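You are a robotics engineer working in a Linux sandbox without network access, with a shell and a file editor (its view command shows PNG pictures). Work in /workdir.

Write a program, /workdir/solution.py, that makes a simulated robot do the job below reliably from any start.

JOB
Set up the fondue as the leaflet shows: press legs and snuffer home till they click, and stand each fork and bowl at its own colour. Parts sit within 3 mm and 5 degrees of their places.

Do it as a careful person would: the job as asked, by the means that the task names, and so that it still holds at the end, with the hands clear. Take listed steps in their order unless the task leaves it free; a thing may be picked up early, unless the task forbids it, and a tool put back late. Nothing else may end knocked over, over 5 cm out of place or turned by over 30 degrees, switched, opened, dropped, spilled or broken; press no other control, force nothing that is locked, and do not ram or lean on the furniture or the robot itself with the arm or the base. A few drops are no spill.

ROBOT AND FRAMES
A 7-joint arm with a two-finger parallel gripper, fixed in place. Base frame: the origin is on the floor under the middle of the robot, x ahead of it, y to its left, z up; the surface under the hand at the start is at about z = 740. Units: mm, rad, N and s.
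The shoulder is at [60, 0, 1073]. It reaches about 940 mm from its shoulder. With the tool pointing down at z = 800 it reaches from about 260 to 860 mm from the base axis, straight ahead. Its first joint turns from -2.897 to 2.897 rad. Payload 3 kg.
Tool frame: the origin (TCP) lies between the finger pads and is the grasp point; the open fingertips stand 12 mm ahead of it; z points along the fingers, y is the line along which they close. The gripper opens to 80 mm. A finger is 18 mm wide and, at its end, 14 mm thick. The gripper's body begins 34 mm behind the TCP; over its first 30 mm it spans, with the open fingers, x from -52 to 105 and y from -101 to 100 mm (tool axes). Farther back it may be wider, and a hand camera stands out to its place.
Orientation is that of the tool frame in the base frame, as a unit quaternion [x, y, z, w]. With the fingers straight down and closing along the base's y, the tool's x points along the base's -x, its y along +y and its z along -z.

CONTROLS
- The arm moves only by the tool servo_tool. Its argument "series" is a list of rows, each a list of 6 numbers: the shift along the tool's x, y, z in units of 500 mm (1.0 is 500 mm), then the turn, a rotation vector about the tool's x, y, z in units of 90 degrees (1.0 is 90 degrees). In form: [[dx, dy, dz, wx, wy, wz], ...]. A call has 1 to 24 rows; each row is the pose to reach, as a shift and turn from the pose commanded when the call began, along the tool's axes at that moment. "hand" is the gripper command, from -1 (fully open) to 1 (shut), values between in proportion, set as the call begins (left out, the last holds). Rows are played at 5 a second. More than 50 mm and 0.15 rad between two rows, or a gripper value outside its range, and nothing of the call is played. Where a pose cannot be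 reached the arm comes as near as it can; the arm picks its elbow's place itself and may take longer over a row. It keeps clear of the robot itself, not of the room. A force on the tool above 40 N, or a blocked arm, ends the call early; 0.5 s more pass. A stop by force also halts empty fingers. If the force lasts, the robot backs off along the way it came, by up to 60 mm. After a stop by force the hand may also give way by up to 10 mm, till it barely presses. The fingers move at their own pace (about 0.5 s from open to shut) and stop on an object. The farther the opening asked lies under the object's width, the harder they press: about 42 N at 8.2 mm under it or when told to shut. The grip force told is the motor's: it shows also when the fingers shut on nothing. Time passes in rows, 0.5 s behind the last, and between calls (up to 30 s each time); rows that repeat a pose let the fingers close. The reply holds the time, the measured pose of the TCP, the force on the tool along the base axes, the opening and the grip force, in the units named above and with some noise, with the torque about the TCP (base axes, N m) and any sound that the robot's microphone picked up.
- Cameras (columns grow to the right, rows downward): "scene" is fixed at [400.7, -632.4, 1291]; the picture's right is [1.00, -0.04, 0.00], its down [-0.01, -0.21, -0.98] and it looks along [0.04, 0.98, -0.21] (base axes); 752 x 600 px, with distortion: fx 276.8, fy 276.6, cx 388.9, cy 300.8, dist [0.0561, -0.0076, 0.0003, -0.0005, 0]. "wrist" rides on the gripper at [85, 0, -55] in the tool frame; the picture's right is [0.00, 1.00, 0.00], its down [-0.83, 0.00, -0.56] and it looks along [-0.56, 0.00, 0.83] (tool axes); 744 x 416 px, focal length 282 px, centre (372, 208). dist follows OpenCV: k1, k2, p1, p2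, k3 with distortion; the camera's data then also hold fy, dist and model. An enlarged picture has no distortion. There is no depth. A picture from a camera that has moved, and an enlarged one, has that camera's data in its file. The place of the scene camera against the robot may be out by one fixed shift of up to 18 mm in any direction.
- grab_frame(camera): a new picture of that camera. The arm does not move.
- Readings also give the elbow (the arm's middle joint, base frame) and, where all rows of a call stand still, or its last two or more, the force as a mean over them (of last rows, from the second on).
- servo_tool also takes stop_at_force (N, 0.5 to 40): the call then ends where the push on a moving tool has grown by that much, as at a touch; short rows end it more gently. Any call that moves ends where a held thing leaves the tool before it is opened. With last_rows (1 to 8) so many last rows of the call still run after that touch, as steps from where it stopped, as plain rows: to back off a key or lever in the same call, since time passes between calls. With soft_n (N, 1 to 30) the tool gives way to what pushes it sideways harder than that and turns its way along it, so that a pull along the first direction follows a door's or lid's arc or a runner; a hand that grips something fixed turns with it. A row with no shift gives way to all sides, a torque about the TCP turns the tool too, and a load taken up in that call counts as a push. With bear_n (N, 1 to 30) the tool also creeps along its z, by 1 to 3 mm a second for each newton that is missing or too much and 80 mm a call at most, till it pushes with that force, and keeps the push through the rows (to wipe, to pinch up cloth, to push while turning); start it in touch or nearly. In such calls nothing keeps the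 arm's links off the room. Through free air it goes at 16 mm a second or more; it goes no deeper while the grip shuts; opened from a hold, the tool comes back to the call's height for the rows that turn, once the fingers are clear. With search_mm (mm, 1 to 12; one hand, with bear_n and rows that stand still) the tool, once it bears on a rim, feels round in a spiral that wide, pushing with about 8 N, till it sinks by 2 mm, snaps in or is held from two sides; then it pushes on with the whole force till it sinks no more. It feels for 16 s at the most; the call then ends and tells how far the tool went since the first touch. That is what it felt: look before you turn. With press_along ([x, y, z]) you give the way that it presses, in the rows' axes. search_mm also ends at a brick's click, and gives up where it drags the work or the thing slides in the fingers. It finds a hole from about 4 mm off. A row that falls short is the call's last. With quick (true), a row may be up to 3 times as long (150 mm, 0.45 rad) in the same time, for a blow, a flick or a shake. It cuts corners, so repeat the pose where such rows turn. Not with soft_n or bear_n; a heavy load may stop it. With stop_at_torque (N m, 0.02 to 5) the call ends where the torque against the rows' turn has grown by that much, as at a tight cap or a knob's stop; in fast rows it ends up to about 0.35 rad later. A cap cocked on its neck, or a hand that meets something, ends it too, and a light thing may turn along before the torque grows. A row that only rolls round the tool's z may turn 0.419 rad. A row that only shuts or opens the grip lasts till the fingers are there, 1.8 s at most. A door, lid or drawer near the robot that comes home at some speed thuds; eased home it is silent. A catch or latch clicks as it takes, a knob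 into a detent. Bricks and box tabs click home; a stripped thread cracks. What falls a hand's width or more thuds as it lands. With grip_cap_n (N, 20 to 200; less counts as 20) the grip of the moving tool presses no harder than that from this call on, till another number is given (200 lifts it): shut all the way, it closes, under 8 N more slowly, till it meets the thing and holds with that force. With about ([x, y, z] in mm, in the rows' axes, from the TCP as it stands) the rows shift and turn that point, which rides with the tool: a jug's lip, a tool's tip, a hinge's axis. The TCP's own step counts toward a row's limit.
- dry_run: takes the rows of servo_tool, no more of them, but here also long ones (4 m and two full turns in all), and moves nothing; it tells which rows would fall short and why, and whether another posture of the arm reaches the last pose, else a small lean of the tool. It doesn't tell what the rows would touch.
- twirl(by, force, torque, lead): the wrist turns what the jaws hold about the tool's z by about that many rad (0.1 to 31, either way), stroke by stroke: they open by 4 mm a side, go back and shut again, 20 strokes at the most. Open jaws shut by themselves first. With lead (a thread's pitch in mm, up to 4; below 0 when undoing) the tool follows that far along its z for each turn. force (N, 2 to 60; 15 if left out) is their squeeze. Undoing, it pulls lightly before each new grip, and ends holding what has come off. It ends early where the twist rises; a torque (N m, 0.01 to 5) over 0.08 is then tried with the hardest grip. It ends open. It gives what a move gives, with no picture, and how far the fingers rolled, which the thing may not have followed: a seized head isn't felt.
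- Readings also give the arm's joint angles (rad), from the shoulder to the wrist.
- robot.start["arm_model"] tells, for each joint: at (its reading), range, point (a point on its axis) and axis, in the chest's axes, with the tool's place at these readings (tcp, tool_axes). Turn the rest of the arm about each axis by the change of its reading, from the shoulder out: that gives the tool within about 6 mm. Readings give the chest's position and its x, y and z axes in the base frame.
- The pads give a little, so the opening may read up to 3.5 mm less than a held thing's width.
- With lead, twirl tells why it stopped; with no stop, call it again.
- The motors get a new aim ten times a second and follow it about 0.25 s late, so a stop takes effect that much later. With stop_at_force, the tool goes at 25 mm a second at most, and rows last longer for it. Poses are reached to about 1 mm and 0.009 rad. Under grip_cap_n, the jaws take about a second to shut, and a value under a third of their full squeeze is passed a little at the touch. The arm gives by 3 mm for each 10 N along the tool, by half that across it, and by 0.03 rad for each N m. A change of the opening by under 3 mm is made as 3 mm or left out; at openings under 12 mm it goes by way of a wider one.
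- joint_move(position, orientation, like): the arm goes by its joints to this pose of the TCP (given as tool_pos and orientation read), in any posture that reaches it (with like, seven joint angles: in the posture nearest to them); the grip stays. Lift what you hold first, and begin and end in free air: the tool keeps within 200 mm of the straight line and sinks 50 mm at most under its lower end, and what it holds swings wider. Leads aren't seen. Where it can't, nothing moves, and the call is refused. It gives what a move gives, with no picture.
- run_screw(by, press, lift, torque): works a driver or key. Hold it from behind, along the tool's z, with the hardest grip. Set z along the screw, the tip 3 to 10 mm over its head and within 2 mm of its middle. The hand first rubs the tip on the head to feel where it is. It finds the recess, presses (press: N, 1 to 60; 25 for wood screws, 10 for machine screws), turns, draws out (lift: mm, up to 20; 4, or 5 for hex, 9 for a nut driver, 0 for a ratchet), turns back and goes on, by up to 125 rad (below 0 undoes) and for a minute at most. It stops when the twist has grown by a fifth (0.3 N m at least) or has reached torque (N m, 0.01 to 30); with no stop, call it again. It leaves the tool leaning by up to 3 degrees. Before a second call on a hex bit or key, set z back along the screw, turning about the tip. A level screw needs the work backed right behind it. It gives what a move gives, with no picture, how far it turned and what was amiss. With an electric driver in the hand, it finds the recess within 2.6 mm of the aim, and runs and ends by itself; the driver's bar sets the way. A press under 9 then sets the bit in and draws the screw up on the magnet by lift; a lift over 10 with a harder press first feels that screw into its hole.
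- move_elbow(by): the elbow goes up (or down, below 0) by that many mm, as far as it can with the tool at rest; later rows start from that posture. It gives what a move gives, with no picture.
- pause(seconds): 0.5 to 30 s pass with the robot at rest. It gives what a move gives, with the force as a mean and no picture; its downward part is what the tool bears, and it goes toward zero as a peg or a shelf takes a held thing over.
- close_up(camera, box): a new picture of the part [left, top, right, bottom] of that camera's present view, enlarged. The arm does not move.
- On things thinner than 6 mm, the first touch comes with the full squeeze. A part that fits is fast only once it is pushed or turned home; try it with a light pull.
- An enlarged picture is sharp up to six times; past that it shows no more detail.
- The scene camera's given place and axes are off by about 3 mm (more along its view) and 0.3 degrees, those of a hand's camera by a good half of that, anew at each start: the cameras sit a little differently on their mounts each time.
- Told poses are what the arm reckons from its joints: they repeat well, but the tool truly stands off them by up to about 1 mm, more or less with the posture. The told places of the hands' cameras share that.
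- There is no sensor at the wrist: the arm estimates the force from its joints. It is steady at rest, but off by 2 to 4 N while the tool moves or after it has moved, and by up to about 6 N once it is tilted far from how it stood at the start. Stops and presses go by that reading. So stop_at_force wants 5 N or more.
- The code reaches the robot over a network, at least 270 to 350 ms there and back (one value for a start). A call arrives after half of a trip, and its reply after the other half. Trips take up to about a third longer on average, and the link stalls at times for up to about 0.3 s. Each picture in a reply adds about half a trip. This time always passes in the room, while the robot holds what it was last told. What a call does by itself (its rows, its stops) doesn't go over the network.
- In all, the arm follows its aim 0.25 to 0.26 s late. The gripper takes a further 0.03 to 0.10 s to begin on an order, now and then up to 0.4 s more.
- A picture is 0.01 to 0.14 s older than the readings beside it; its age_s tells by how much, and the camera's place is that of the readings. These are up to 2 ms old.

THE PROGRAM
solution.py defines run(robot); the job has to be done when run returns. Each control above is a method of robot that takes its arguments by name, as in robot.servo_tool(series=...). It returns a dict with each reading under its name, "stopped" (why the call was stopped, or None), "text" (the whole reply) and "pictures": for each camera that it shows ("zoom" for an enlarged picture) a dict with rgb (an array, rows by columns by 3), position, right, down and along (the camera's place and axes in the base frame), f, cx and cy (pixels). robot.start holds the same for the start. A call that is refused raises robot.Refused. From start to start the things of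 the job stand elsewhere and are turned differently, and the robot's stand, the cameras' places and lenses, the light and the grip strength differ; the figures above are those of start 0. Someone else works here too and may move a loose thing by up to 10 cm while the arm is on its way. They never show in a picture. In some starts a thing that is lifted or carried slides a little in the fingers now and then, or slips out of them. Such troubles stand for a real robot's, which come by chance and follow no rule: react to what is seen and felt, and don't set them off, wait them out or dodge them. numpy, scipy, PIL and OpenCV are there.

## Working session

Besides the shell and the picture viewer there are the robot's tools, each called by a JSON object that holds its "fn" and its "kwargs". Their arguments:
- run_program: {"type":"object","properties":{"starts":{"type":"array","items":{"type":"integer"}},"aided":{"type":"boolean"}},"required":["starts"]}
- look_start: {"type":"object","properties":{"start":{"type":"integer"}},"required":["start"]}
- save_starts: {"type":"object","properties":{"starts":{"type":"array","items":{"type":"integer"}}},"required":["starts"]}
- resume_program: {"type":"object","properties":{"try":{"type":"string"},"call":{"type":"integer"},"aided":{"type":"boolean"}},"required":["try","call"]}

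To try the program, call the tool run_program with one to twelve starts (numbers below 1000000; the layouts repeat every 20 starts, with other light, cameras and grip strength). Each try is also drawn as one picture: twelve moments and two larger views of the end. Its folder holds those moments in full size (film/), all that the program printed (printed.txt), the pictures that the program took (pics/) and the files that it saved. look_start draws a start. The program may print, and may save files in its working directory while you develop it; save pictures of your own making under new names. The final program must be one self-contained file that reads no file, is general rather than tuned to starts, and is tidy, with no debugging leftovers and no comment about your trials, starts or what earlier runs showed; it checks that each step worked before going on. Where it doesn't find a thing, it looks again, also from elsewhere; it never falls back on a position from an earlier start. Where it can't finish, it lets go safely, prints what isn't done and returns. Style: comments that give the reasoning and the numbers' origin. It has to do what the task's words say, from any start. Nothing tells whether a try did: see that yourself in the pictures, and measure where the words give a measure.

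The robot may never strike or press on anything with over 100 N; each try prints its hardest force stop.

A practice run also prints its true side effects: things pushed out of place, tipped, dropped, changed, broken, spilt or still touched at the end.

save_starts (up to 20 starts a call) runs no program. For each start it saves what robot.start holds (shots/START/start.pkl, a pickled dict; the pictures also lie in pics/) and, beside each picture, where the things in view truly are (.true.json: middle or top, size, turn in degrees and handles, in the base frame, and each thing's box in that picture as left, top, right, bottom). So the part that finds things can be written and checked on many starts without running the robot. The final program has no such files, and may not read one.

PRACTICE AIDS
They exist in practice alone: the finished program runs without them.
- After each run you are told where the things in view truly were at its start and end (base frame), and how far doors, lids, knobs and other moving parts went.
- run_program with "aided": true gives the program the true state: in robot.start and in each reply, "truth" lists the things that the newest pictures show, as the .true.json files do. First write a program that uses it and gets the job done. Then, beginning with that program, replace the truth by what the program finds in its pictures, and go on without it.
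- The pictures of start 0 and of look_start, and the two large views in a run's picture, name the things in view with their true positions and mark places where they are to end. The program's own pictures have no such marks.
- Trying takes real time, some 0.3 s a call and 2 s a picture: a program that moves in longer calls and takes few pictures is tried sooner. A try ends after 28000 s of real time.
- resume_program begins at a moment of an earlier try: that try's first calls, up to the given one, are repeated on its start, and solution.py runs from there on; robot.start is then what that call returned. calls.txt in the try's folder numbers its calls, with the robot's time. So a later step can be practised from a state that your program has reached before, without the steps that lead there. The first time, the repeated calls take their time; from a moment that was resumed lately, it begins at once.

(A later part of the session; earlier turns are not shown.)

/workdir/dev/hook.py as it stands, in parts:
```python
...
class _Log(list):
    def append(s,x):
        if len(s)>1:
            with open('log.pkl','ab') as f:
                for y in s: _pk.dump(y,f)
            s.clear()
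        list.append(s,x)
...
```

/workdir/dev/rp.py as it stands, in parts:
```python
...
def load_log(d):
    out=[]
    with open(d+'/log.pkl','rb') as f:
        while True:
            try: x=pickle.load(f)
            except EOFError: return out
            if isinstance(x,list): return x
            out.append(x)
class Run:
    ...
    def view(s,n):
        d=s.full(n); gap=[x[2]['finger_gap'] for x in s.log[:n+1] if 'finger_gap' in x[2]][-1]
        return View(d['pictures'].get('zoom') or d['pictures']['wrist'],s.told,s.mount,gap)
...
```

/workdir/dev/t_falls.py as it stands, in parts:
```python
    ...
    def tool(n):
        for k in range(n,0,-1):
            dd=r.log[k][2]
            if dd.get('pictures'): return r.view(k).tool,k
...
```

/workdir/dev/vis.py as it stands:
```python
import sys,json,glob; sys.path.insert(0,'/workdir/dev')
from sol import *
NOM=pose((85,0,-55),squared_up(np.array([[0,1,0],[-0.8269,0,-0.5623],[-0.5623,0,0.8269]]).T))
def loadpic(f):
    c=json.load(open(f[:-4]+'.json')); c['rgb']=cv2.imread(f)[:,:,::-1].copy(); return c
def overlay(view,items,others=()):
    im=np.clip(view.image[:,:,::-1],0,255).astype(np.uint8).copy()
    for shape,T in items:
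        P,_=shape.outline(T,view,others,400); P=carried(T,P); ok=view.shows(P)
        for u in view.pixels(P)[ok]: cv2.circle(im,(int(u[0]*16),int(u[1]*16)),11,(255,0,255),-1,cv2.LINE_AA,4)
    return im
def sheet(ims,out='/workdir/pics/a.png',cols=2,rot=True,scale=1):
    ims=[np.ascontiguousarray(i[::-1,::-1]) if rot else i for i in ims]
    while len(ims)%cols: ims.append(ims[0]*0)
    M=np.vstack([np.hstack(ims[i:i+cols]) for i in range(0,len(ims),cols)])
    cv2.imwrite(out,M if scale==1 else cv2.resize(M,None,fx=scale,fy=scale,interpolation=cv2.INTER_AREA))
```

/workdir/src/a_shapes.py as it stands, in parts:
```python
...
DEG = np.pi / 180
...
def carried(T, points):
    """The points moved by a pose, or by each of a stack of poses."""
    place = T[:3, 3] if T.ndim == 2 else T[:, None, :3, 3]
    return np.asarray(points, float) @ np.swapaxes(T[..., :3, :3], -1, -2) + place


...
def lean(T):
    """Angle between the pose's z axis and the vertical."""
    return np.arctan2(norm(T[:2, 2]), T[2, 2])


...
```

View /tmp/a.png

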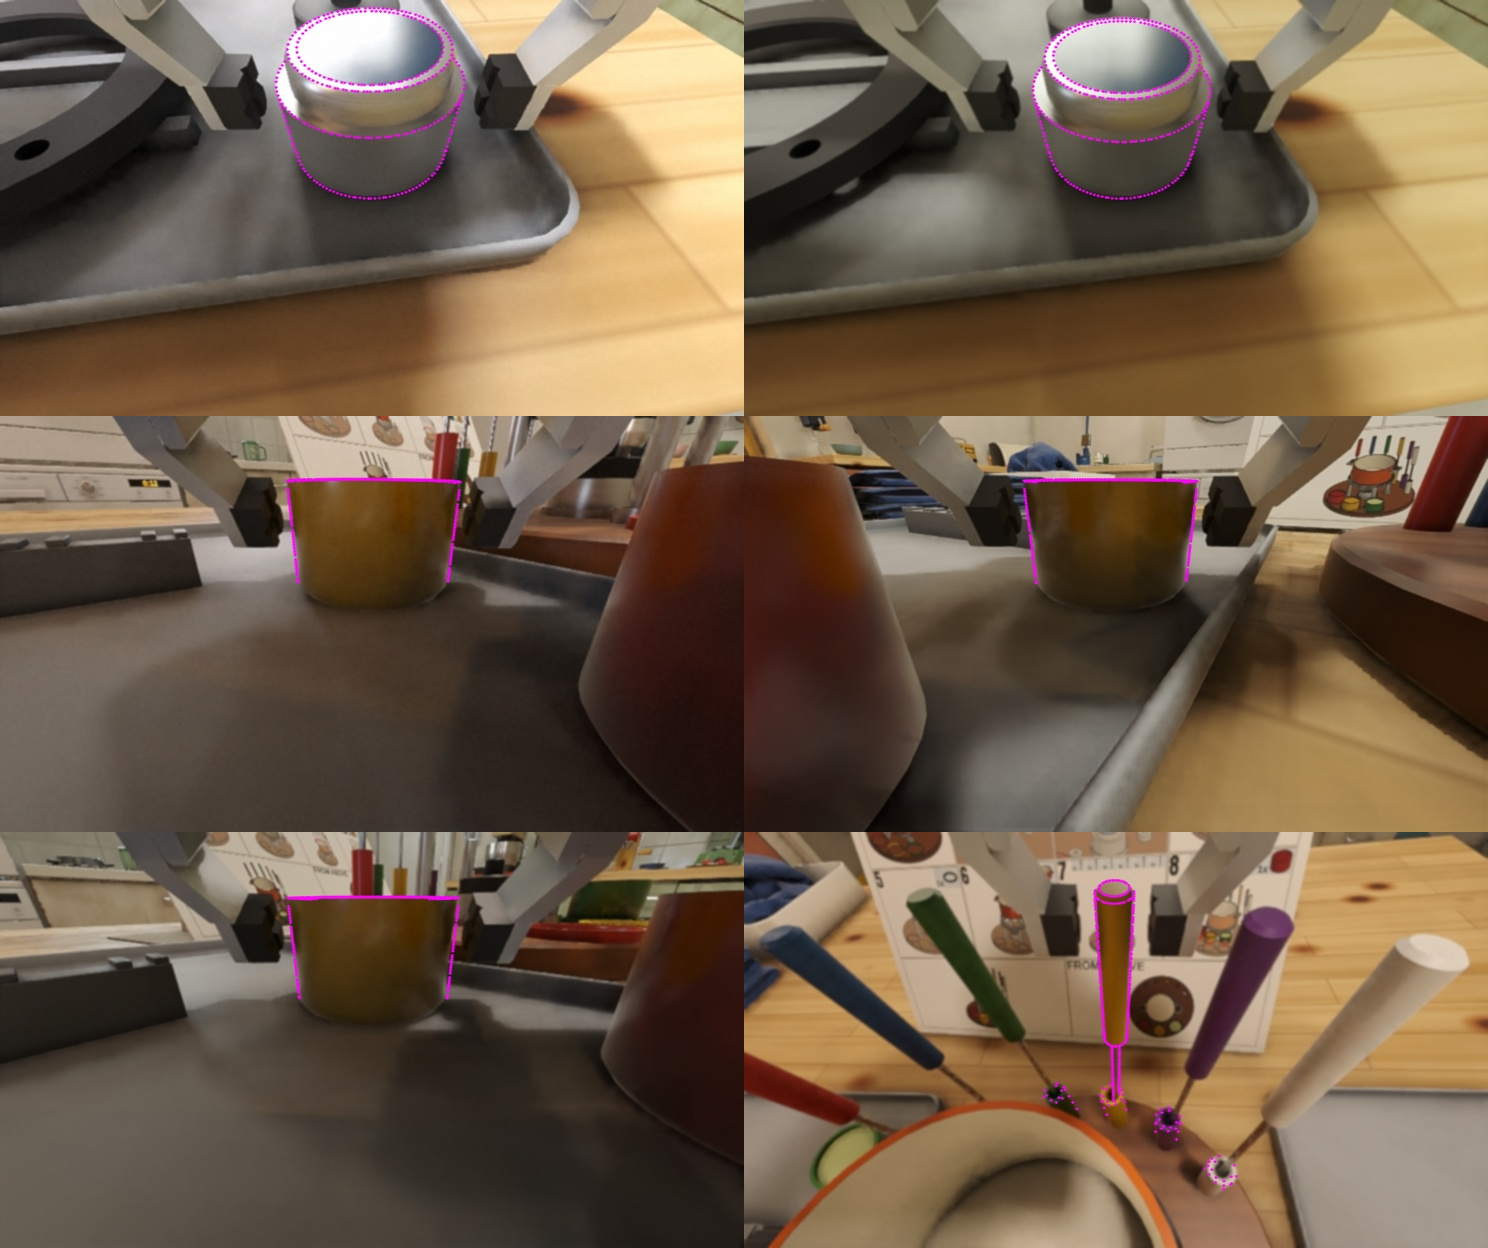

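```bash
cd /workdir; dev/x <<'E'
from rp import *
L=load_log('/workdir/runs/028_start30')
for i,(k,kw,d) in enumerate(L):
    if d.get('truth'):
        t=d['truth']; print(i,type(t), list(t.keys()) if isinstance(t,dict) else len(t)); print(str(t)[:1500]); break
E
sed -n '/PLAN white fork/,/MISHAP in check/p' runs/028_start12/printed.txt | head -40 | cut -c1-200
```

```text
0 <class 'list'> 16
[{'name': 'fondue board', 'centre': [387.0, 532.0, 777.0], 'size': [280.0, 280.0, 75.0], 'yaw': -45.0, 'tilt': 0, 'foot_top_z': [740.0, 815.0]}, {'name': 'fondue burner', 'centre': [580.0, 163.0, 761.0], 'size': [56.0, 56.0, 35.0], 'yaw': -45.0, 'tilt': 0, 'foot_top_z': [744.0, 779.0]}, {'name': 'pot ring', 'centre': [504.0, 288.0, 756.0], 'size': [146.0, 146.0, 9.0], 'yaw': -45.0, 'tilt': 0, 'foot_top_z': [752.0, 761.0]}, {'name': 'fondue pot', 'centre': [628.0, 402.0, 781.0], 'size': [176.0, 130.0, 75.0], 'yaw': -45.0, 'tilt': 0, 'foot_top_z': [744.0, 819.0]}, {'name': 'fondue fork', 'centre': [63.0, 813.0, 764.0], 'size': [12.0, 12.0, 210.0], 'yaw': -43.0, 'tilt': 90, 'foot_top_z': [758.0, 770.0]}, {'name': 'fondue fork', 'centre': [86.0, 792.0, 764.0], 'size': [12.0, 12.0, 210.0], 'yaw': -43.0, 'tilt': 90, 'foot_top_z': [758.0, 770.0]}, {'name': 'fondue fork', 'centre': [109.0, 771.0, 764.0], 'size': [12.0, 12.0, 210.0], 'yaw': -43.0, 'tilt': 90, 'foot_top_z': [758.0, 770.0]}, {'name': 'fondue fork', 'centre': [131.0, 750.0, 764.0], 'size': [12.0, 12.0, 210.0], 'yaw': -43.0, 'tilt': 90, 'foot_top_z': [758.0, 770.0]}, {'name': 'fondue fork', 'centre': [154.0, 729.0, 764.0], 'size': [12.0, 12.0, 210.0], 'yaw': -43.0, 'tilt': 90, 'foot_top_z': [758.0, 770.0]}, {'name': 'fondue fork', 'centre': [177.0, 708.0, 764.0], 'size': [12.0, 12.0, 210.0], 'yaw': -43.0, 'tilt': 90, 'foot_top_z':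 [758.0, 770.0]}, {'name': 'sauce bowl', 'centre': [153.0, 593.0, 762.0], 'size': [56.0, 56.0
[210 593s] PLAN white fork (-271.2 85.8 23.9 lean 90.0 yaw 1) 3.0s cost 8.06 grip 0.25 pick (-268.9 -88.2 26.0 lean 160.0 yaw -89) end (98.5 68.4 314.8 lean 110.0 yaw -158) n 2
[215 604s]    see white fork v215 (-271.3 85.0 23.3 lean 89.7 yaw 1) score 0.80 moved [-0.6 -0.5 -0.6]
[218 610s]    see white fork v218 (-271.4 85.3 23.4 lean 89.9 yaw 1) score 0.69 moved [0.1 0.3 0.1]
[219 611s]   took gap 10.8 held [0.3 0.  0.2]
[223 630s]    held white fork v223 shift [-13.3  -0.8   0.3] turn [ 1.1 -9.2 -0.3] score 0.28 (125.9 78.2 76.8 lean 9.3 yaw -66)
[223 630s]    see board v223 (0.2 0.3 1.0 lean 0.0 yaw -0) score 0.91 moved [0.4 0.1 1. ]
[230 647s]    held white fork v230 shift [1.8 0.4 2.4] turn [-0.3  2.8  0.7] score 0.39 (86.2 61.5 87.2 lean 2.8 yaw -67)
[230 647s]    see board v230 (-0.0 0.2 -0.1 lean 0.0 yaw 0) score 0.91 moved [ 0.1  0.2 -0.1]
[233 655s]    held white fork v233 shift [ 0.2  0.5 -5.8] turn [  2.9 -11.8  -1.8] score 0.39 (135.3 88.3 89.7 lean 12.0 yaw -64)
[233 655s]    see board v233 (0.1 -0.1 0.2 lean 0.0 yaw -0) score 0.90 moved [ 0.  -0.2  0.2]
[235 661s]    held white fork v235 shift [-2.1  0.7 -1.2] turn [ 2.3  3.2 -2.5] score 0.33 (85.2 71.3 83.9 lean 4.1 yaw -62)
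[235 661s]    see board v235 (0.1 0.1 -0.2 lean 0.0 yaw -0) score 0.89 moved [ 0.1 -0.  -0.2]
[237 665s]   aligned off [-0.2  0.4 64.9] lean 0.2
[239 675s]   put off [-0.1  0.6 -6.6]
[242 682s]     servo_tool STOP  ['heard: thud'] z 1009.3 gap 20.2
[244 685s]    see board v244 (-0.1 -0.0 0.2 lean 0.0 yaw 0) score 0.92 moved [-0.1  0.   0.2]
[244 685s]    see white fork v244 (95.4 66.1 19.8 lean 2.2 yaw -62) score 0.29 moved [-2.  -0.2 -0.2]
[244 685s]   at seat False off [ 3.2 -0.6  0.1] lean 2.3 tip [-0.9  0.4  0.2] top in tool [-48.2   3.9  -3. ] tcp-tip 0.5
[248 695s]    jump err 0.0
[252 699s]    see board v252 (-0.5 0.2 0.4 lean 0.0 yaw 0) score 0.86 moved [-0.2  0.5  0.4]
[252 699s]    see white fork v252 (96.1 69.3 20.1 lean 6.1 yaw -62) score 0.12 moved [0.8 1.5 0.1]
[252 699s]   at seat False off [ 3.4 -1.  -0.2] lean 2.3 tip [-0.7 -0.1 -0.1] top in tool [ 6.9  3.4 24.2] tcp-tip 4.3
[252 699s] MISHAP in check it is not at its seat
[277 765s] PLAN white fork (40.2 14.4 19.6 lean 92.2 yaw 154) NONE 0.9s
white fork: no grip takes it to its seat
[277 767s] PLAN purple fork (-301.1 86.2 22.8 lean 90.0 yaw 0) 2.7s cost 7.29 grip 0.25 pick (-299.7 -87.8 24.8 lean 160.0 yaw -89) end (62.4 99.7 261.0 lean 110.0 yaw -23) n 2
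[282 779s]    see purple fork v282 (-301.9 86.0 22.0 lean 89.9 yaw 0) score 0.66 moved [-0.7  0.4 -0.8]
[286 785s]    see purple fork v286 (-302.0 86.1 22.0 lean 90.0 yaw 1) score 0.59 moved [ 0.   0.1 -0. ]
[287 787s]   took gap 10.8 held [0.2 0.  0.7]
[290 800s]    held purple fork v290 shift [-0.5  0.2  0.4] turn [-0.7 -0.1  0.5] score 0.66 (64.3 97.8 87.1 lean 0.2 yaw 67)
[290 800s]    see board v290 (-0.2 0.0 -0.1 lean 0.0 yaw -0) score 0.79 moved [-0.1  0.1 -0.1]
[293 804s]   aligned off [-0.3 -0.2 65.1] lean 0.2
[295 821s]     servo_tool STOP stopped in row 12: the force on the tool changed by as much as was asked; t [] z 934.8 gap 10.8
[295 821s]   put off [-0.1  0.3 -1.4]
[300 831s]    see board v300 (0.3 -0.2 -0.4 lean 0.0 yaw 0) score 0.41 moved [ 0.1 -0.3 -0.4]
[300 832s]    see purple fork v300 (68.2 96.5 19.5 lean 5.8 yaw 66) score 0.86 moved [ 1.  -4.5 -0.5]
[300 832s]   at seat True off [-3.1  5.3 -1. ] lean 5.8 tip [ 1.  -4.5 -0.5] top in tool [-37.4   1.3   4.8] tcp-tip -1.0
[300 832s]   SITS purple fork True off [-3.1  5.3 -1. ]
[300 834s] PLAN yellow fork (-332.2 85.4 23.3 lean 90.1 yaw 0) 2.1s cost 8.31 grip 0.25 pick (-330.8 -88.6 25.1 lean 159.9 yaw -90) end (20.6 116.3 261.0 lean 110.0 yaw -15) n 2
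[305 847s]    see yellow fork v305 (-333.1 84.8 22.7 lean 90.1 yaw 1) score 0.83 moved [-1.1  0.2 -0.6]
```

```bash
cd /workdir; cat > dev/moved.py <<'E'
"""moved.py DIR: truth changes seen in pictures, in the board frame"""
from rp import *
import sys
for d in sorted(glob.glob('/workdir/runs/%s*'%sys.argv[1])):
    L=load_log(d); t0=L[0][2]['truth']; b=[t for t in t0 if t['name']=='fondue board']
    r=Run(d); known={}
    print('==',d.split('/')[-1])
    for i,(k,kw,x) in enumerate(L):
        for t in x.get('truth') or []:
            if t['name'] in('fondue board',) : continue
            c=carried(r.iB,t['centre']); key=t['name']
            old=known.setdefault(key,[])
            if all(norm(c-o)>4 for o in old):
                old.append(c)
                held=norm(np.array(t['centre'])-np.array([y[2]['tool_pos'] for y in L[:i+1] if 'tool_pos' in y[2]][-1]))<90
                if i>35 and not held and norm(c[:2])>150 or (i>35 and t['tilt']>20): print('  ',i,key,c.round(),'tilt',t['tilt'],'yaw',t['yaw'])
E
cd dev; python3 moved.py 028_start30 | head -30; python3 moved.py 028_start26 | head; cd ..; dev/x <<'E'
import cv2,numpy as np
a=[cv2.imread('/workdir/runs/028_start%d/ov%03d.jpg'%x) for x in ((12,218),(12,223),(12,230),(12,233),(12,235),(12,290))]
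cv2.imwrite('/tmp/a.png',np.vstack([np.hstack(a[:2]),np.hstack(a[2:4]),np.hstack(a[4:])]))
E
```

```text
== 028_start30
   533 fondue fork [-273.  -28.  256.] tilt 90 yaw -43.0
   561 fondue fork [-303.  -29.  260.] tilt 91 yaw -43.0
   587 fondue fork [-335.  -30.  259.] tilt 91 yaw -43.0
   610 fondue fork [-366.  -32.  260.] tilt 90 yaw -43.0
   631 fondue fork [-396.  -33.  262.] tilt 92 yaw -43.0
   654 fondue fork [-428.  -34.  258.] tilt 90 yaw -43.0
== 028_start26
   269 sauce bowl [-222. -128.   22.] tilt 0 yaw -45.0
   270 sauce bowl [-239. -145.   22.] tilt 0 yaw -47.0
   277 fondue fork [-279.  -23.  260.] tilt 90 yaw -45.0
   302 fondue fork [-309.  -24.  260.] tilt 90 yaw -45.0
   326 fondue fork [-342.  -24.  258.] tilt 90 yaw -45.0
   348 fondue fork [-372.  -23.  258.] tilt 90 yaw -45.0
   368 fondue fork [-404.  -24.  260.] tilt 90 yaw -45.0
   395 fondue fork [-434.  -25.  260.] tilt 90 yaw -45.0
```

View /tmp/a.png

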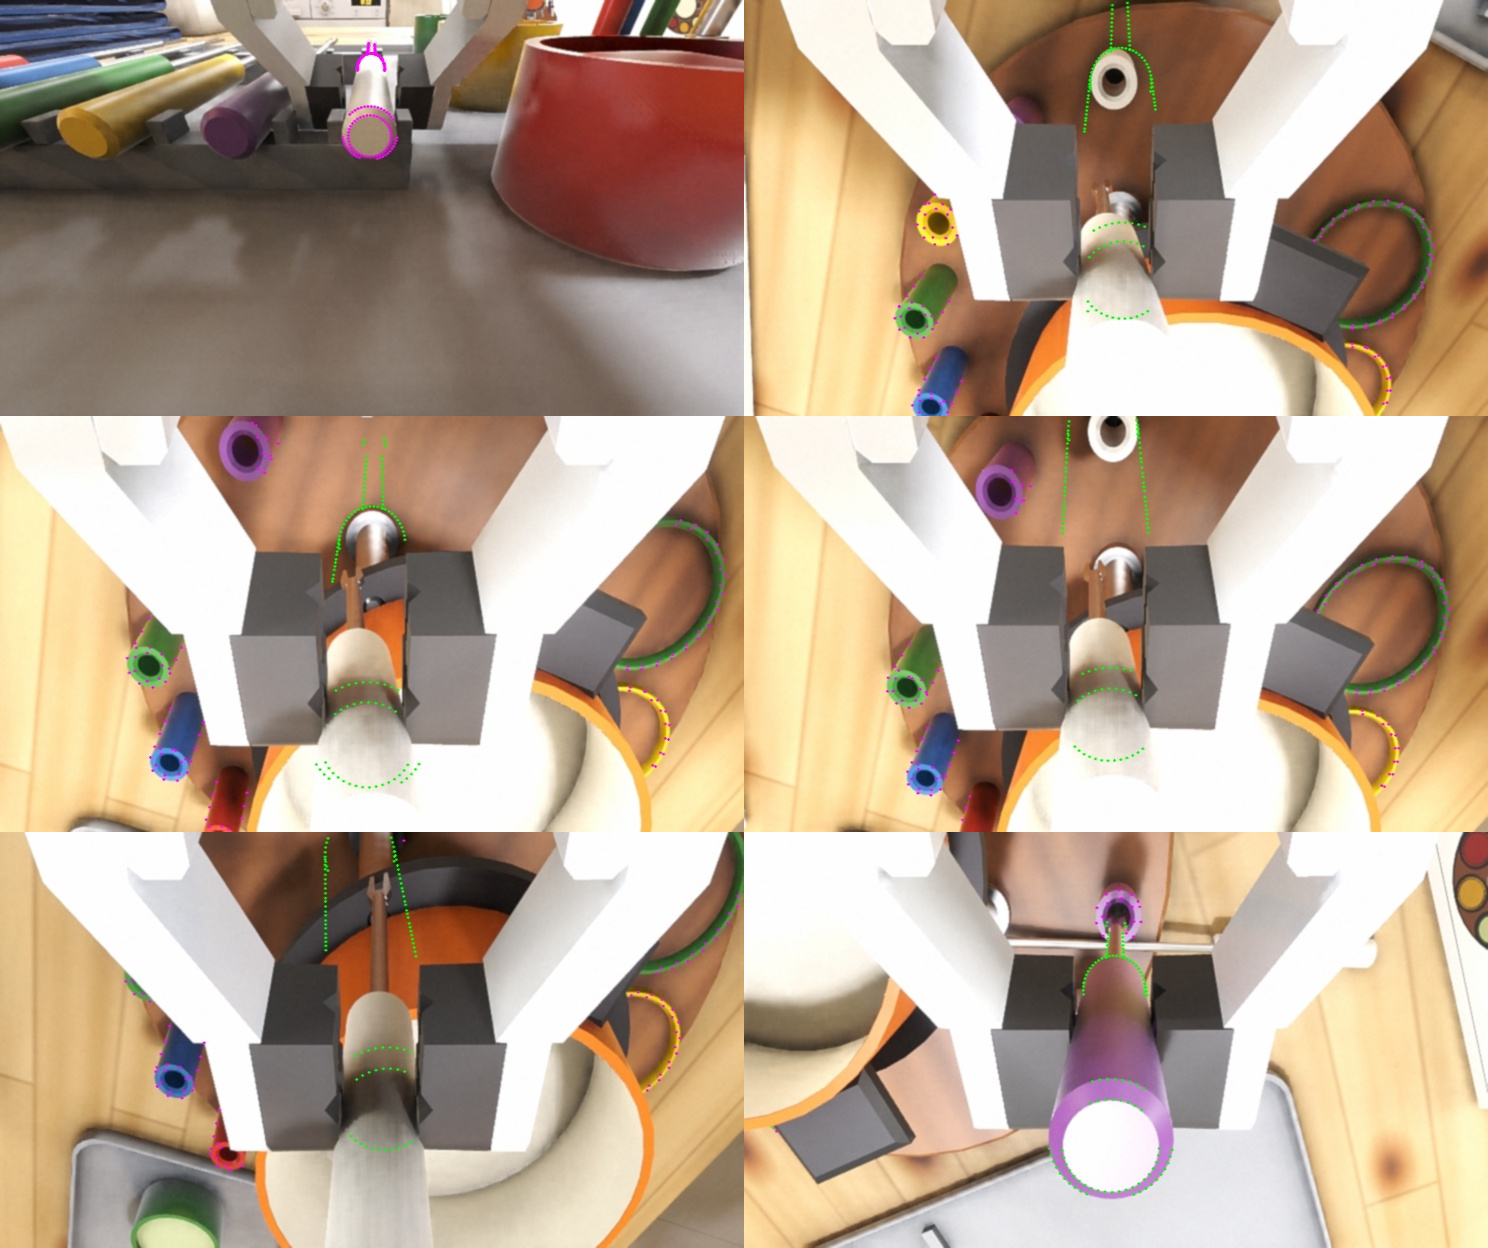

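```bash
cd /workdir; grep -h "held .* v" runs/02[678]*/printed.txt -H | python3 -c "
import sys,re,numpy as np
n=0;sc={}
for l in sys.stdin:
    m=re.search(r'runs/(\S+?)/.*held (.*) v(\d+) shift \[(.*?)\] turn \[(.*?)\] score (\S+)',l)
    s=np.array(m[4].split(),float); t=np.array(m[5].split(),float); n+=1
    sc.setdefault(re.sub(r' \d','',m[2]),[]).append(float(m[6]))
    if np.linalg.norm(s)>2.2 or np.linalg.norm(t[:2])>2.5 or float(m[6])<0.42: print(m[1],m[2],m[3],s,t,m[6])
print(n)
for k,v in sc.items(): print(k,np.percentile(v,[0,10,50,100]).round(2))
"; dev/x <<'E'
from rp import *
r=Run('/workdir/runs/028_start12')
for n in (218,223,230,233,235):
    x=r.log[n][2]; v=r.view(n)
    for t in x['truth']:
        if t['name']=='fondue fork' and norm(np.array(t['centre'])-v.tool[:3,3])<110 and abs(carried(inv(v.tool),t['centre'])[1])<8: print(n,carried(inv(v.tool),t['centre']),t['tilt'],t['yaw'],t['foot_top_z'],'tool lean',lean(v.tool)/DEG)
print([ (i,r.log[i][2].get('finger_gap'),r.log[i][2].get('wrist_force')) for i in range(219,240) if 'finger_gap' in r.log[i][2]])
r=Run('/workdir/runs/028_start30')
seen=set()
for i,(k,kw,x) in enumerate(r.log):
    for t in x.get('truth') or []:
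        if 'leg' in t['name']:
            c=tuple(carried(r.iB,t['centre']).round(-1))
            if c not in seen: seen.add(c); print(i,t['name'],carried(r.iB,t['centre']),t['tilt'],t['yaw'])
print(set(t['name'] for x in r.log for t in x[2].get('truth') or []))
E
```

```text
027_start28 leg 4 147 [-2.4 -0.  11.8] [0.5 6.4 0.3] 0.61
027_start28 leg 4 149 [-4.5  0.1 15. ] [-0.6 12.8 -3.4] 0.74
027_start28 leg 4 151 [12.  -0.4  3.8] [ 0.1 -9.   2.2] 0.72
027_start28 yellow fork 259 [ 0.2  0.1 -0.8] [ 0.  -2.7  0. ] 0.73
027_start33 leg 4 141 [-0.9  0.3  2.1] [ 0.3 -0.7 -0.5] 0.58
028_start12 leg 1 91 [-1.1  0.2  1.9] [ 0.7 -0.3 -0.2] 0.65
028_start12 leg 2 112 [-1.7  0.2  2.3] [-0.  -0.3 -0.2] 0.70
028_start12 ring 181 [-4.4  0.1  2.3] [ 0.8 -0.1 -4.5] 0.80
028_start12 white fork 223 [-13.3  -0.8   0.3] [ 1.1 -9.2 -0.3] 0.28
028_start12 white fork 230 [1.8 0.4 2.4] [-0.3  2.8  0.7] 0.39
028_start12 white fork 233 [ 0.2  0.5 -5.8] [  2.9 -11.8  -1.8] 0.39
028_start12 white fork 235 [-2.1  0.7 -1.2] [ 2.3  3.2 -2.5] 0.33
028_start12 red fork 374 [-0.5  0.2  0.6] [-0.2  2.6  0.3] 0.74
028_start12 green bowl 862 [-2.2  0.2  0. ] [-0.3 -2.4 -0.5] 0.83
028_start13 yellow bowl 1107 [-1.6  0.1  0.4] [ 0.1 -1.4  0.5] 0.28
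028_start20 leg 2 99 [-1.3  0.2  2.6] [-0.2 -0.3 -0.1] 0.65
028_start26 leg 1 89 [-1.6 -0.3  2.3] [ 0.  -0.4 -0.3] 0.58
028_start26 leg 2 112 [-1.6 -0.5  2.2] [-0.1 -0.2  0.2] 0.57
028_start29 leg 2 95 [-1.1  0.1  2.2] [-0.1 -0.4  0.3] 0.63
028_start29 leg 3 118 [-0.8  0.2  2.4] [ 0.  -0.8  0.4] 0.53
028_start29 leg 4 144 [-1.4  0.1  2. ] [-0.  -0.6 -1. ] 0.51
028_start30 blue fork 633 [-0.6  0.4 -0.4] [-0.  -3.3 -0.3] 0.78
028_start31 green bowl 1231 [-3.6 -0.4  1.9] [ 0.7 -0.2  0.3] 0.87
028_start31 green bowl 1267 [-5.1 -0.4  3.5] [0.7 2.4 1.2] 0.88
028_start31 yellow bowl 1311 [-1.1  0.1 -0.7] [-0.1 -1.6 -1.5] 0.32
028_start31 yellow bowl 1317 [-0.9  0.4 -3.3] [ 1.6 -1.9  2.2] 0.31
028_start31 yellow bowl 1321 [-1.   0.2 -2.1] [ 0.2 -1.3 -0.2] 0.28
028_start31 yellow bowl 1326 [-0.7  0.  -2.3] [-0.1 -1.3 -0.8] 0.26
028_start34 burner 68 [ 0.  -0.3 -0. ] [ 0.1  0.1 -0.3] 0.32
028_start36 burner 55 [ 0.2 -0.   2.4] [-0.   0.2 -0.3] 0.85
241
burner [0.32 0.43 0.55 0.87]
snuffer [0.7  0.76 0.79 0.89]
leg [0.47 0.52 0.62 0.8 ]
ring [0.65 0.67 0.72 0.81]
pot [0.77 0.8  0.86 0.87]
white fork [0.28 0.37 0.68 0.78]
purple fork [0.63 0.65 0.7  0.77]
yellow fork [0.65 0.72 0.74 0.79]
green fork [0.56 0.65 0.71 0.81]
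blue fork [0.65 0.68 0.73 0.82]
red fork [0.63 0.65 0.74 0.79]
green bowl [0.69 0.72 0.83 0.89]
yellow bowl [0.26 0.28 0.78 0.95]
red bowl [0.71 0.77 0.87 0.92]
218 [-65.18  -0.38  25.73] 90 -45.0 [758.0, 770.0] tool lean 160.20354969147115
223 [-58.83   1.82  43.14] 7 -103.0 [826.0, 1036.0] tool lean 109.96495362861738
230 [-61.14   1.13  38.47] 11 -102.0 [842.0, 1051.0] tool lean 100.82493837912259
233 [-60.74   1.64  38.37] 8 -101.0 [838.0, 1048.0] tool lean 103.61284636648183
235 [-64.07  -0.15  27.08] 10 -100.0 [842.0, 1051.0] tool lean 91.6092387307541
[(219, 10.8, [1.0, -0.2, -0.3]), (220, 10.3, [1.3, 0.4, -3.2]), (221, 10.6, [0.6, 1.6, -1.0]), (222, 10.6, [0.2, 1.0, 0.6]), (224, 10.3, [2.0, 1.9, -0.9]), (225, 10.3, [2.1, 1.5, -1.0]), (226, 10.3, [2.1, 1.7, -1.1]), (227, 10.3, [2.8, 1.2, -1.7]), (228, 10.3, [2.0, 1.1, -1.2]), (229, 10.3, [1.5, 1.0, -1.7]), (231, 10.3, [1.4, 1.7, -1.1]), (232, 10.3, [1.6, 1.1, -1.0]), (234, 10.3, [3.0, 1.5, -1.9]), (236, 10.3, [3.4, 3.0, -1.9]), (237, 10.3, [2.9, 3.0, -1.5]), (238, 10.3, [0.3, 1.6, -0.8]), (239, 10.3, [1.8, 2.8, -1.0])]
0 stove leg [374.48  53.76  45.3 ] 0 -45.0
0 stove leg [418.32  54.24  45.3 ] 0 -45.0
88 stove leg [374.48  53.76 131.3 ] 0 -45.0
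89 stove leg [-45.47  44.9  130.3 ] 0 -43.0
90 stove leg [-45.47  44.9   81.3 ] 0 -43.0
92 stove leg [-44.02  42.09  80.3 ] 0 -43.0
94 stove leg [-44.04  43.5   68.3 ] 0 -43.0
95 stove leg [-44.04  43.5   63.3 ] 1 -43.0
{'burner snuffer', 'fondue board', 'sauce bowl', 'fondue fork', 'stove leg', 'pot ring', 'fondue burner', 'fondue pot'}
```

```bash
cd /workdir; sed -n '/PLAN leg 2/,/\[135 /p' runs/028_start30/printed.txt | head -24 | cut -c1-230; ls runs/028_start30/ov1[0-4]*.jpg | tr '\n' ' '; dev/x <<'E'
import cv2,numpy as np,glob
f=sorted(glob.glob('/workdir/runs/028_start30/ov1[0-4][0-9].jpg'))[1:9]
a=[cv2.putText(cv2.imread(x),x[-9:],(5,20),0,0.7,(0,0,255),2) for x in f]
cv2.imwrite('/tmp/a.png',np.vstack([np.hstack(a[i:i+2]) for i in range(0,6,2)]))
E
```

```text
[100 358s] PLAN leg 2 (417.8 53.3 4.9 lean 0.4 yaw -3) 1.9s cost 1.43 grip 0.00 pick (418.2 53.5 68.9 lean 179.6 yaw -40) end (43.8 43.8 155.1 lean 180.0 yaw -38) n 2
[105 366s]    see leg 2 v105 (420.3 53.2 6.5 lean 0.2 yaw -1) score 0.68 moved [ 1.7 -1.9  1.5]
[109 372s]    see leg 2 v109 (420.2 53.3 5.9 lean 0.2 yaw -1) score 0.60 moved [ 0.   0.2 -0.6]
[110 374s]   took gap 13.0 held [-0.2 -0.   0.8]
[111 376s]     servo_tool STOP stopped in row 4: the held thing left the tool; the commanded pose is now t [] z 862.3 gap 0.0
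[111 376s] MISHAP in bring stopped in row 4: the held thing left the tool
leg 2: stopped in row 4: the held thing left the tool
[117 391s]    cand leg 2 v117 7.3s (359.9 139.3 37.3 lean 98.1 yaw -99) 0.49 | (345.6 158.6 5.7 lean 88.9 yaw -89) 0.36 | (267.4 151.4 17.7 lean 81.9 yaw 86) 0.29
[118 398s]    cand leg 2 v118 3.0s (269.1 153.5 27.8 lean 97.3 yaw 87) 0.33 | (347.5 159.5 8.1 lean 80.7 yaw -81) 0.30 | (260.9 153.9 13.5 lean 87.8 yaw 89) 0.28
[119 404s]    cand leg 2 v119 3.5s (419.0 134.9 14.8 lean 89.2 yaw -29) 0.46 | (313.4 34.0 36.6 lean 100.9 yaw 111) 0.37 | (304.6 47.7 3.2 lean 89.7 yaw 101) 0.35
[124 427s]    cand leg 2 v124 13.6s (443.5 -87.9 25.4 lean 85.8 yaw 92) 0.58 | (422.3 65.6 4.8 lean 2.5 yaw 6) 0.56 | (443.5 110.7 10.3 lean 84.1 yaw 89) 0.42
[125 437s]    cand leg 2 v125 3.5s (444.2 -12.1 10.0 lean 84.9 yaw 92) 0.57 | (442.6 -81.8 33.8 lean 85.3 yaw 92) 0.53 | (526.3 -77.2 39.0 lean 95.6 yaw -89) 0.53
[128 449s]    jump err 0.39
[131 454s]    see leg 2 v131 (445.2 -14.8 3.1 lean 86.6 yaw 92) score 0.25 moved [-1.3 -2.6 -6.9]
[134 464s]    cand leg 2 v134 5.4s (522.5 -78.1 44.2 lean 99.9 yaw -86) 0.60 | (440.1 -89.4 28.7 lean 84.0 yaw 98) 0.59 | (383.8 102.2 3.6 lean 5.9 yaw -1) 0.54
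[135 470s]    cand leg 2 v135 2.1s (445.9 -98.6 7.1 lean 78.3 yaw 93) 0.56 | (441.2 -88.5 26.4 lean 79.3 yaw 96) 0.54 | (525.6 -86.5 32.9 lean 100.8 yaw -87) 0.52
[1393 4325s] PLAN leg 2 (-443.4 8.1 32.5 lean 94.3 yaw 90) NONE 0.3s
leg 2: no grip takes it to its seat
[1393 4326s] PLAN leg 2 (-443.4 8.1 32.5 lean 94.3 yaw 90) NONE 0.3s
leg 2: no grip takes it to its seat
[1396 4334s]    jump err 0.05
[1399 4336s]    see board v1399 (0.3 -0.3 0.1 lean 0.0 yaw -0) score 0.88 moved [-0.  -0.4  0.1]
[1399 4337s]    see green bowl v1399 (65.8 -78.5 21.2 lean 0.5 yaw 78) score 0.49 moved [0.3 3.5 1.2]
[1399 4337s]   at seat True off [0.3 3.4 1.2] lean 0.5
runs/028_start30/ov100.jpg runs/028_start30/ov1002.jpg runs/028_start30/ov1005.jpg runs/028_start30/ov1007.jpg runs/028_start30/ov1010.jpg runs/028_start30/ov1013.jpg runs/028_start30/ov1017.jpg runs/028_start30/ov1023.jpg runs/028_start30/ov1026.jpg runs/028_start30/ov1029.jpg runs/028_start30/ov1031.jpg runs/028_start30/ov1034.jpg runs/028_start30/ov1037.jpg runs/028_start30/ov1042.jpg runs/028_start30/ov1047.jpg runs/028_start30/ov105.jpg runs/028_start30/ov1054.jpg runs/028_start30/ov1061.jpg runs/028_start30/ov1068.jpg runs/028_start30/ov1071.jpg runs/028_start30/ov1073.jpg runs/028_start30/ov1076.jpg runs/028_start30/ov1080.jpg runs/028_start30/ov1084.jpg runs/028_start30/ov1089.jpg runs/028_start30/ov109.jpg runs/028_start30/ov1092.jpg runs/028_start30/ov1094.jpg runs/028_start30/ov1097.jpg runs/028_start30/ov1101.jpg runs/028_start30/ov1104.jpg runs/028_start30/ov1107.jpg runs/028_start30/ov1110.jpg runs/028_start30/ov1113.jpg runs/028_start30/ov1116.jpg runs/028_start30/ov1120.jpg runs/028_start30/ov1124.jpg runs/028_start30/ov1130.jpg runs/028_start30/ov1136.jpg runs/028_start30/ov1143.jpg runs/028_start30/ov1147.jpg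 runs/028_start30/ov1153.jpg runs/028_start30/ov1156.jpg runs/028_start30/ov1162.jpg runs/028_start30/ov1165.jpg runs/028_start30/ov117.jpg runs/028_start30/ov1171.jpg runs/028_start30/ov1177.jpg runs/028_start30/ov118.jpg runs/028_start30/ov1181.jpg runs/028_start30/ov1184.jpg runs/028_start30/ov119.jpg runs/028_start30/ov1191.jpg runs/028_start30/ov1197.jpg runs/028_start30/ov1201.jpg runs/028_start30/ov1205.jpg runs/028_start30/ov1209.jpg runs/028_start30/ov1212.jpg runs/028_start30/ov1215.jpg runs/028_start30/ov1218.jpg runs/028_start30/ov1220.jpg runs/028_start30/ov1223.jpg runs/028_start30/ov1225.jpg runs/028_start30/ov1228.jpg runs/028_start30/ov1232.jpg runs/028_start30/ov1233.jpg runs/028_start30/ov1234.jpg runs/028_start30/ov1239.jpg runs/028_start30/ov124.jpg runs/028_start30/ov1240.jpg runs/028_start30/ov1246.jpg runs/028_start30/ov1249.jpg runs/028_start30/ov125.jpg runs/028_start30/ov1250.jpg runs/028_start30/ov1254.jpg runs/028_start30/ov1259.jpg runs/028_start30/ov1260.jpg runs/028_start30/ov1261.jpg runs/028_start30/ov1262.jpg runs/028_start30/ov1267.jpg runs/028_start30/ov1268.jpg runs/028_start30/ov1269.jpg runs/028_start30/ov1273.jpg runs/028_start30/ov1274.jpg runs/028_start30/ov1280.jpg runs/028_start30/ov1284.jpg runs/028_start30/ov1285.jpg runs/028_start30/ov1289.jpg runs/028_start30/ov1293.jpg runs/028_start30/ov1294.jpg runs/028_start30/ov1298.jpg runs/028_start30/ov1301.jpg runs/028_start30/ov1302.jpg runs/028_start30/ov1305.jpg runs/028_start30/ov1308.jpg runs/028_start30/ov131.jpg runs/028_start30/ov1311.jpg runs/028_start30/ov1314.jpg runs/028_start30/ov1320.jpg runs/028_start30/ov1321.jpg runs/028_start30/ov1322.jpg runs/028_start30/ov1325.jpg runs/028_start30/ov1330.jpg runs/028_start30/ov1335.jpg runs/028_start30/ov134.jpg runs/028_start30/ov1340.jpg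 runs/028_start30/ov1345.jpg runs/028_start30/ov135.jpg runs/028_start30/ov1352.jpg runs/028_start30/ov1353.jpg runs/028_start30/ov1354.jpg runs/028_start30/ov1355.jpg runs/028_start30/ov1362.jpg runs/028_start30/ov1367.jpg runs/028_start30/ov1368.jpg runs/028_start30/ov1371.jpg runs/028_start30/ov1374.jpg runs/028_start30/ov1375.jpg runs/028_start30/ov1376.jpg runs/028_start30/ov1379.jpg runs/028_start30/ov1382.jpg runs/028_start30/ov1383.jpg runs/028_start30/ov1386.jpg runs/028_start30/ov1389.jpg runs/028_start30/ov1390.jpg runs/028_start30/ov1393.jpg runs/028_start30/ov1399.jpg runs/028_start30/ov140.jpg runs/028_start30/ov1403.jpg runs/028_start30/ov1407.jpg runs/028_start30/ov1410.jpg runs/028_start30/ov1413.jpg runs/028_start30/ov1415.jpg runs/028_start30/ov1418.jpg runs/028_start30/ov1421.jpg runs/028_start30/ov1423.jpg runs/028_start30/ov1425.jpg runs/028_start30/ov1428.jpg runs/028_start30/ov1432.jpg runs/028_start30/ov1436.jpg runs/028_start30/ov1439.jpg runs/028_start30/ov1442.jpg runs/028_start30/ov1445.jpg runs/028_start30/ov1448.jpg runs/028_start30/ov145.jpg runs/028_start30/ov1451.jpg runs/028_start30/ov1453.jpg runs/028_start30/ov1456.jpg runs/028_start30/ov146.jpg runs/028_start30/ov147.jpg 
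```

View /tmp/a.png

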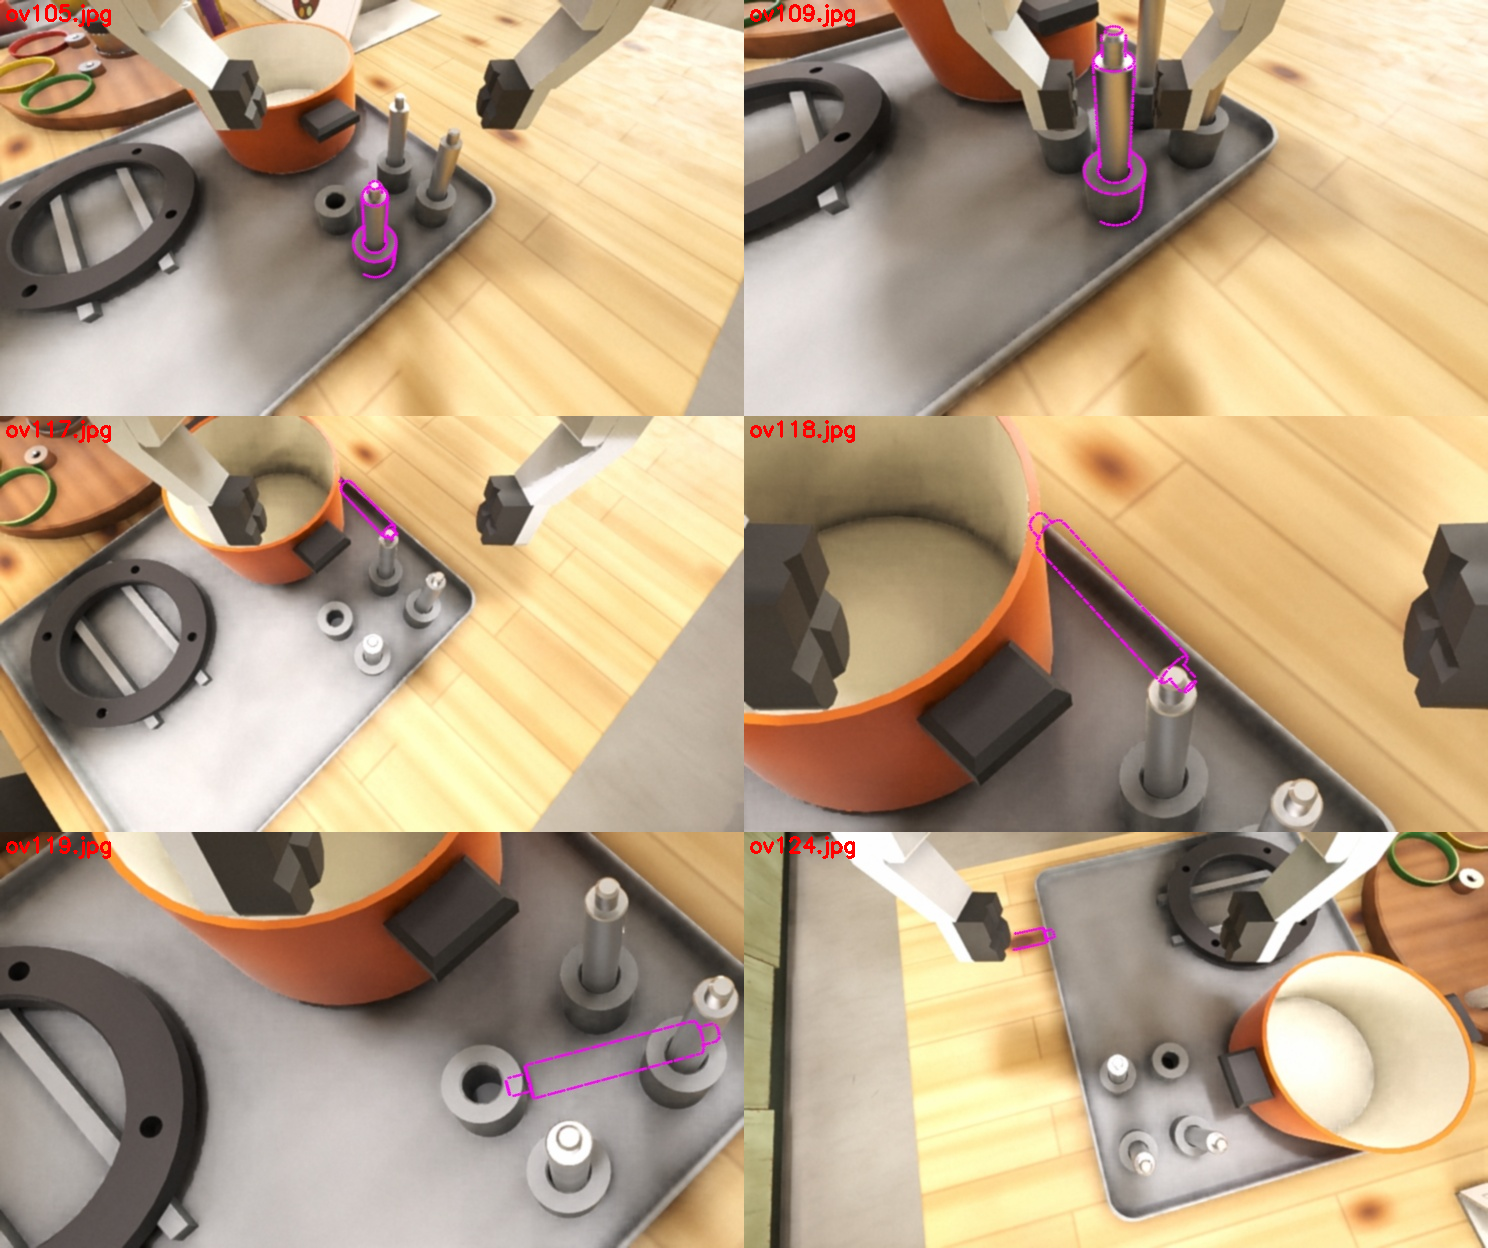

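```bash
cd /workdir; grep "cand green bowl" runs/028_start13/printed.txt | cut -c1-170 | head -12; grep "cand green bowl" runs/028_start34/printed.txt | cut -c1-170| head -5; tail -3 runs/028_start34/printed.txt | cut -c1-200; tail -2 runs/028_start34/calls.txt | cut -c1-200; sed -n '/PLAN green bowl/,/MISHAP in put/p' runs/028_start31/printed.txt | head -24 | cut -c1-180
```

```text
[16 55s]    cand green bowl v16 1.2s (-220.3 67.0 4.2 lean 0.2 yaw -0) 0.28 | (-243.0 66.5 4.2 lean 0.0 yaw -0) 0.25 | (-366.5 -85.5 4.2 lean 0.1 yaw 1) 0.17
[17 86s]    cand green bowl v17 0.0s 
[18 94s]    cand green bowl v18 1.1s (-240.4 65.3 4.6 lean 0.4 yaw -0) 0.12
[21 104s]    cand green bowl v21 1.8s (-235.2 62.7 4.4 lean 0.3 yaw -4) 0.25
[22 107s]    cand green bowl v22 1.2s (-234.0 63.3 3.7 lean 0.3 yaw -2) 0.15
[25 117s]    cand green bowl v25 1.5s (-237.1 67.6 3.8 lean 0.1 yaw -7) 0.16
[1029 2631s]    cand green bowl v1029 0.1s 
[1032 2636s]    cand green bowl v1032 0.4s (-150.2 67.2 16.7 lean 17.1 yaw -1) 0.28 | (-168.2 67.4 -3.5 lean 9.5 yaw -12) 0.24 | (-166.3 44.9 3.0 lean 13.5 yaw -5) 0.22
[1033 2639s]    cand green bowl v1033 1.3s (-181.6 62.8 32.5 lean 7.4 yaw -10) 0.31 | (-187.5 62.5 6.5 lean 3.2 yaw 2) 0.29 | (-184.9 63.0 10.3 lean 4.4 yaw -1) 0.21
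[1036 2644s]    cand green bowl v1036 0.1s 
[1039 2652s]    cand green bowl v1039 0.0s 
[1045 2664s]    cand green bowl v1045 0.1s 
[16 47s]    cand green bowl v16 0.5s (-236.3 84.6 4.8 lean 0.1 yaw 0) 0.27 | (-248.3 85.5 4.2 lean 0.1 yaw -1) 0.25 | (-374.1 -85.8 4.6 lean 0.0 yaw 4) 0.15
[17 72s]    cand green bowl v17 0.2s 
[18 87s]    cand green bowl v18 0.0s 
[19 95s]    cand green bowl v19 0.1s 
[22 105s]    cand green bowl v22 2.1s (-245.1 81.5 3.9 lean 0.2 yaw -1) 0.23
[920 2225s]    jump err 0.02
[923 2228s]    cand green bowl v923 0.0s 
[926 2237s]    jump err 0.01
927 1461.9 s dry_run
928 1468.5 s servo_tool
[1218 3412s] PLAN green bowl (-208.0 63.4 4.0 lean 0.2 yaw -6) 7.6s cost 3.63 grip 0.80 pick (-210.3 60.1 33.0 lean 156.0 yaw -126) end (69.6 -85.0 146.5 lean 156.0 yaw -68) n 2
[1222 3426s]    see green bowl v1222 (-206.4 65.6 3.3 lean 0.2 yaw -6) score 0.81 moved [ 2.7  0.3 -0.7]
[1226 3432s]    see green bowl v1226 (-206.5 65.5 3.4 lean 0.1 yaw -6) score 0.69 moved [-0.1  0.   0.1]
[1227 3434s]   took gap 54.9 held [-0.3 -0.  -0.3]
[1231 3447s]    held green bowl v1231 shift [-3.6 -0.4  1.9] turn [ 0.7 -0.2  0.3] score 0.87 (69.0 -76.9 37.2 lean 0.6 yaw 51)
[1231 3447s]    see board v1231 (-0.6 0.3 0.1 lean 0.0 yaw -0) score 0.84 moved [-0.2  0.6  0.1]
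[1233 3451s]    held green bowl v1233 shift [ 0.3  0.2 -0.2] turn [0.2 0.  0.5] score 0.83 (68.2 -81.6 36.3 lean 0.3 yaw 51)
[1233 3451s]    see board v1233 (-0.1 -0.0 0.3 lean 0.0 yaw 0) score 0.82 moved [-0.1  0.   0.3]
[1233 3451s]   aligned off [ 0.1 -0.4 16.2] lean 0.4
[1234 3456s]     servo_tool STOP stopped in row 10: the force on the tool changed by as much as was asked; t [] z 791.9 gap 54.9
[1236 3459s]    held green bowl v1236 shift [-0.2 -0.1  0.1] turn [-0.1 -0.  -0.1] score 0.83 (68.5 -81.8 35.2 lean 0.3 yaw 51)
[1236 3459s]    see board v1236 (-0.1 -0.2 -0.2 lean 0.0 yaw -0) score 0.83 moved [-0.2 -0.1 -0.2]
[1236 3459s]   aligned off [ 0.4 -0.4 15.8] lean 0.4
[1237 3464s]     servo_tool STOP stopped in row 9: the force on the tool changed by as much as was asked; th [] z 791.6 gap 54.9
[1239 3468s]    held green bowl v1239 shift [ 0.1 -0.  -0.1] turn [-0.1  0.  -0.1] score 0.84 (68.4 -81.4 35.4 lean 0.4 yaw 51)
[1239 3468s]    see board v1239 (0.0 -0.1 0.1 lean 0.0 yaw -0) score 0.83 moved [-0.  -0.1  0.1]
[1244 3474s]   aligned off [-0.2  0.5 16.2] lean 0.4
[1245 3477s]     servo_tool STOP stopped in row 10: the force on the tool changed by as much as was asked; t [] z 790.9 gap 54.9
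[1246 3479s] MISHAP in put it does not go into its seat
[1254 3506s] PLAN green bowl (-202.4 67.5 3.2 lean 0.5 yaw -7) 6.9s cost 4.83 grip 0.80 pick (-206.1 65.5 32.2 lean 155.6 yaw -149) end (69.6 -85.0 146.5 lean 156.0 yaw -68) n 2
[1257 3513s]    see green bowl v1257 (-203.1 66.9 -1.5 lean 1.2 yaw -10) score 0.79 moved [-0.9  0.1 -4.7]
[1261 3518s]    see green bowl v1261 (-205.5 64.5 3.4 lean 0.2 yaw -11) score 0.61 moved [-3.4  0.1  4.9]
[1263 3521s]   took gap 55.2 held [-1.7 -0.  -4.8]
[1267 3532s]    held green bowl v1267 shift [-5.1 -0.4  3.5] turn [0.7 2.4 1.2] score 0.88 (68.9 -76.9 42.1 lean 2.6 yaw 73)
```

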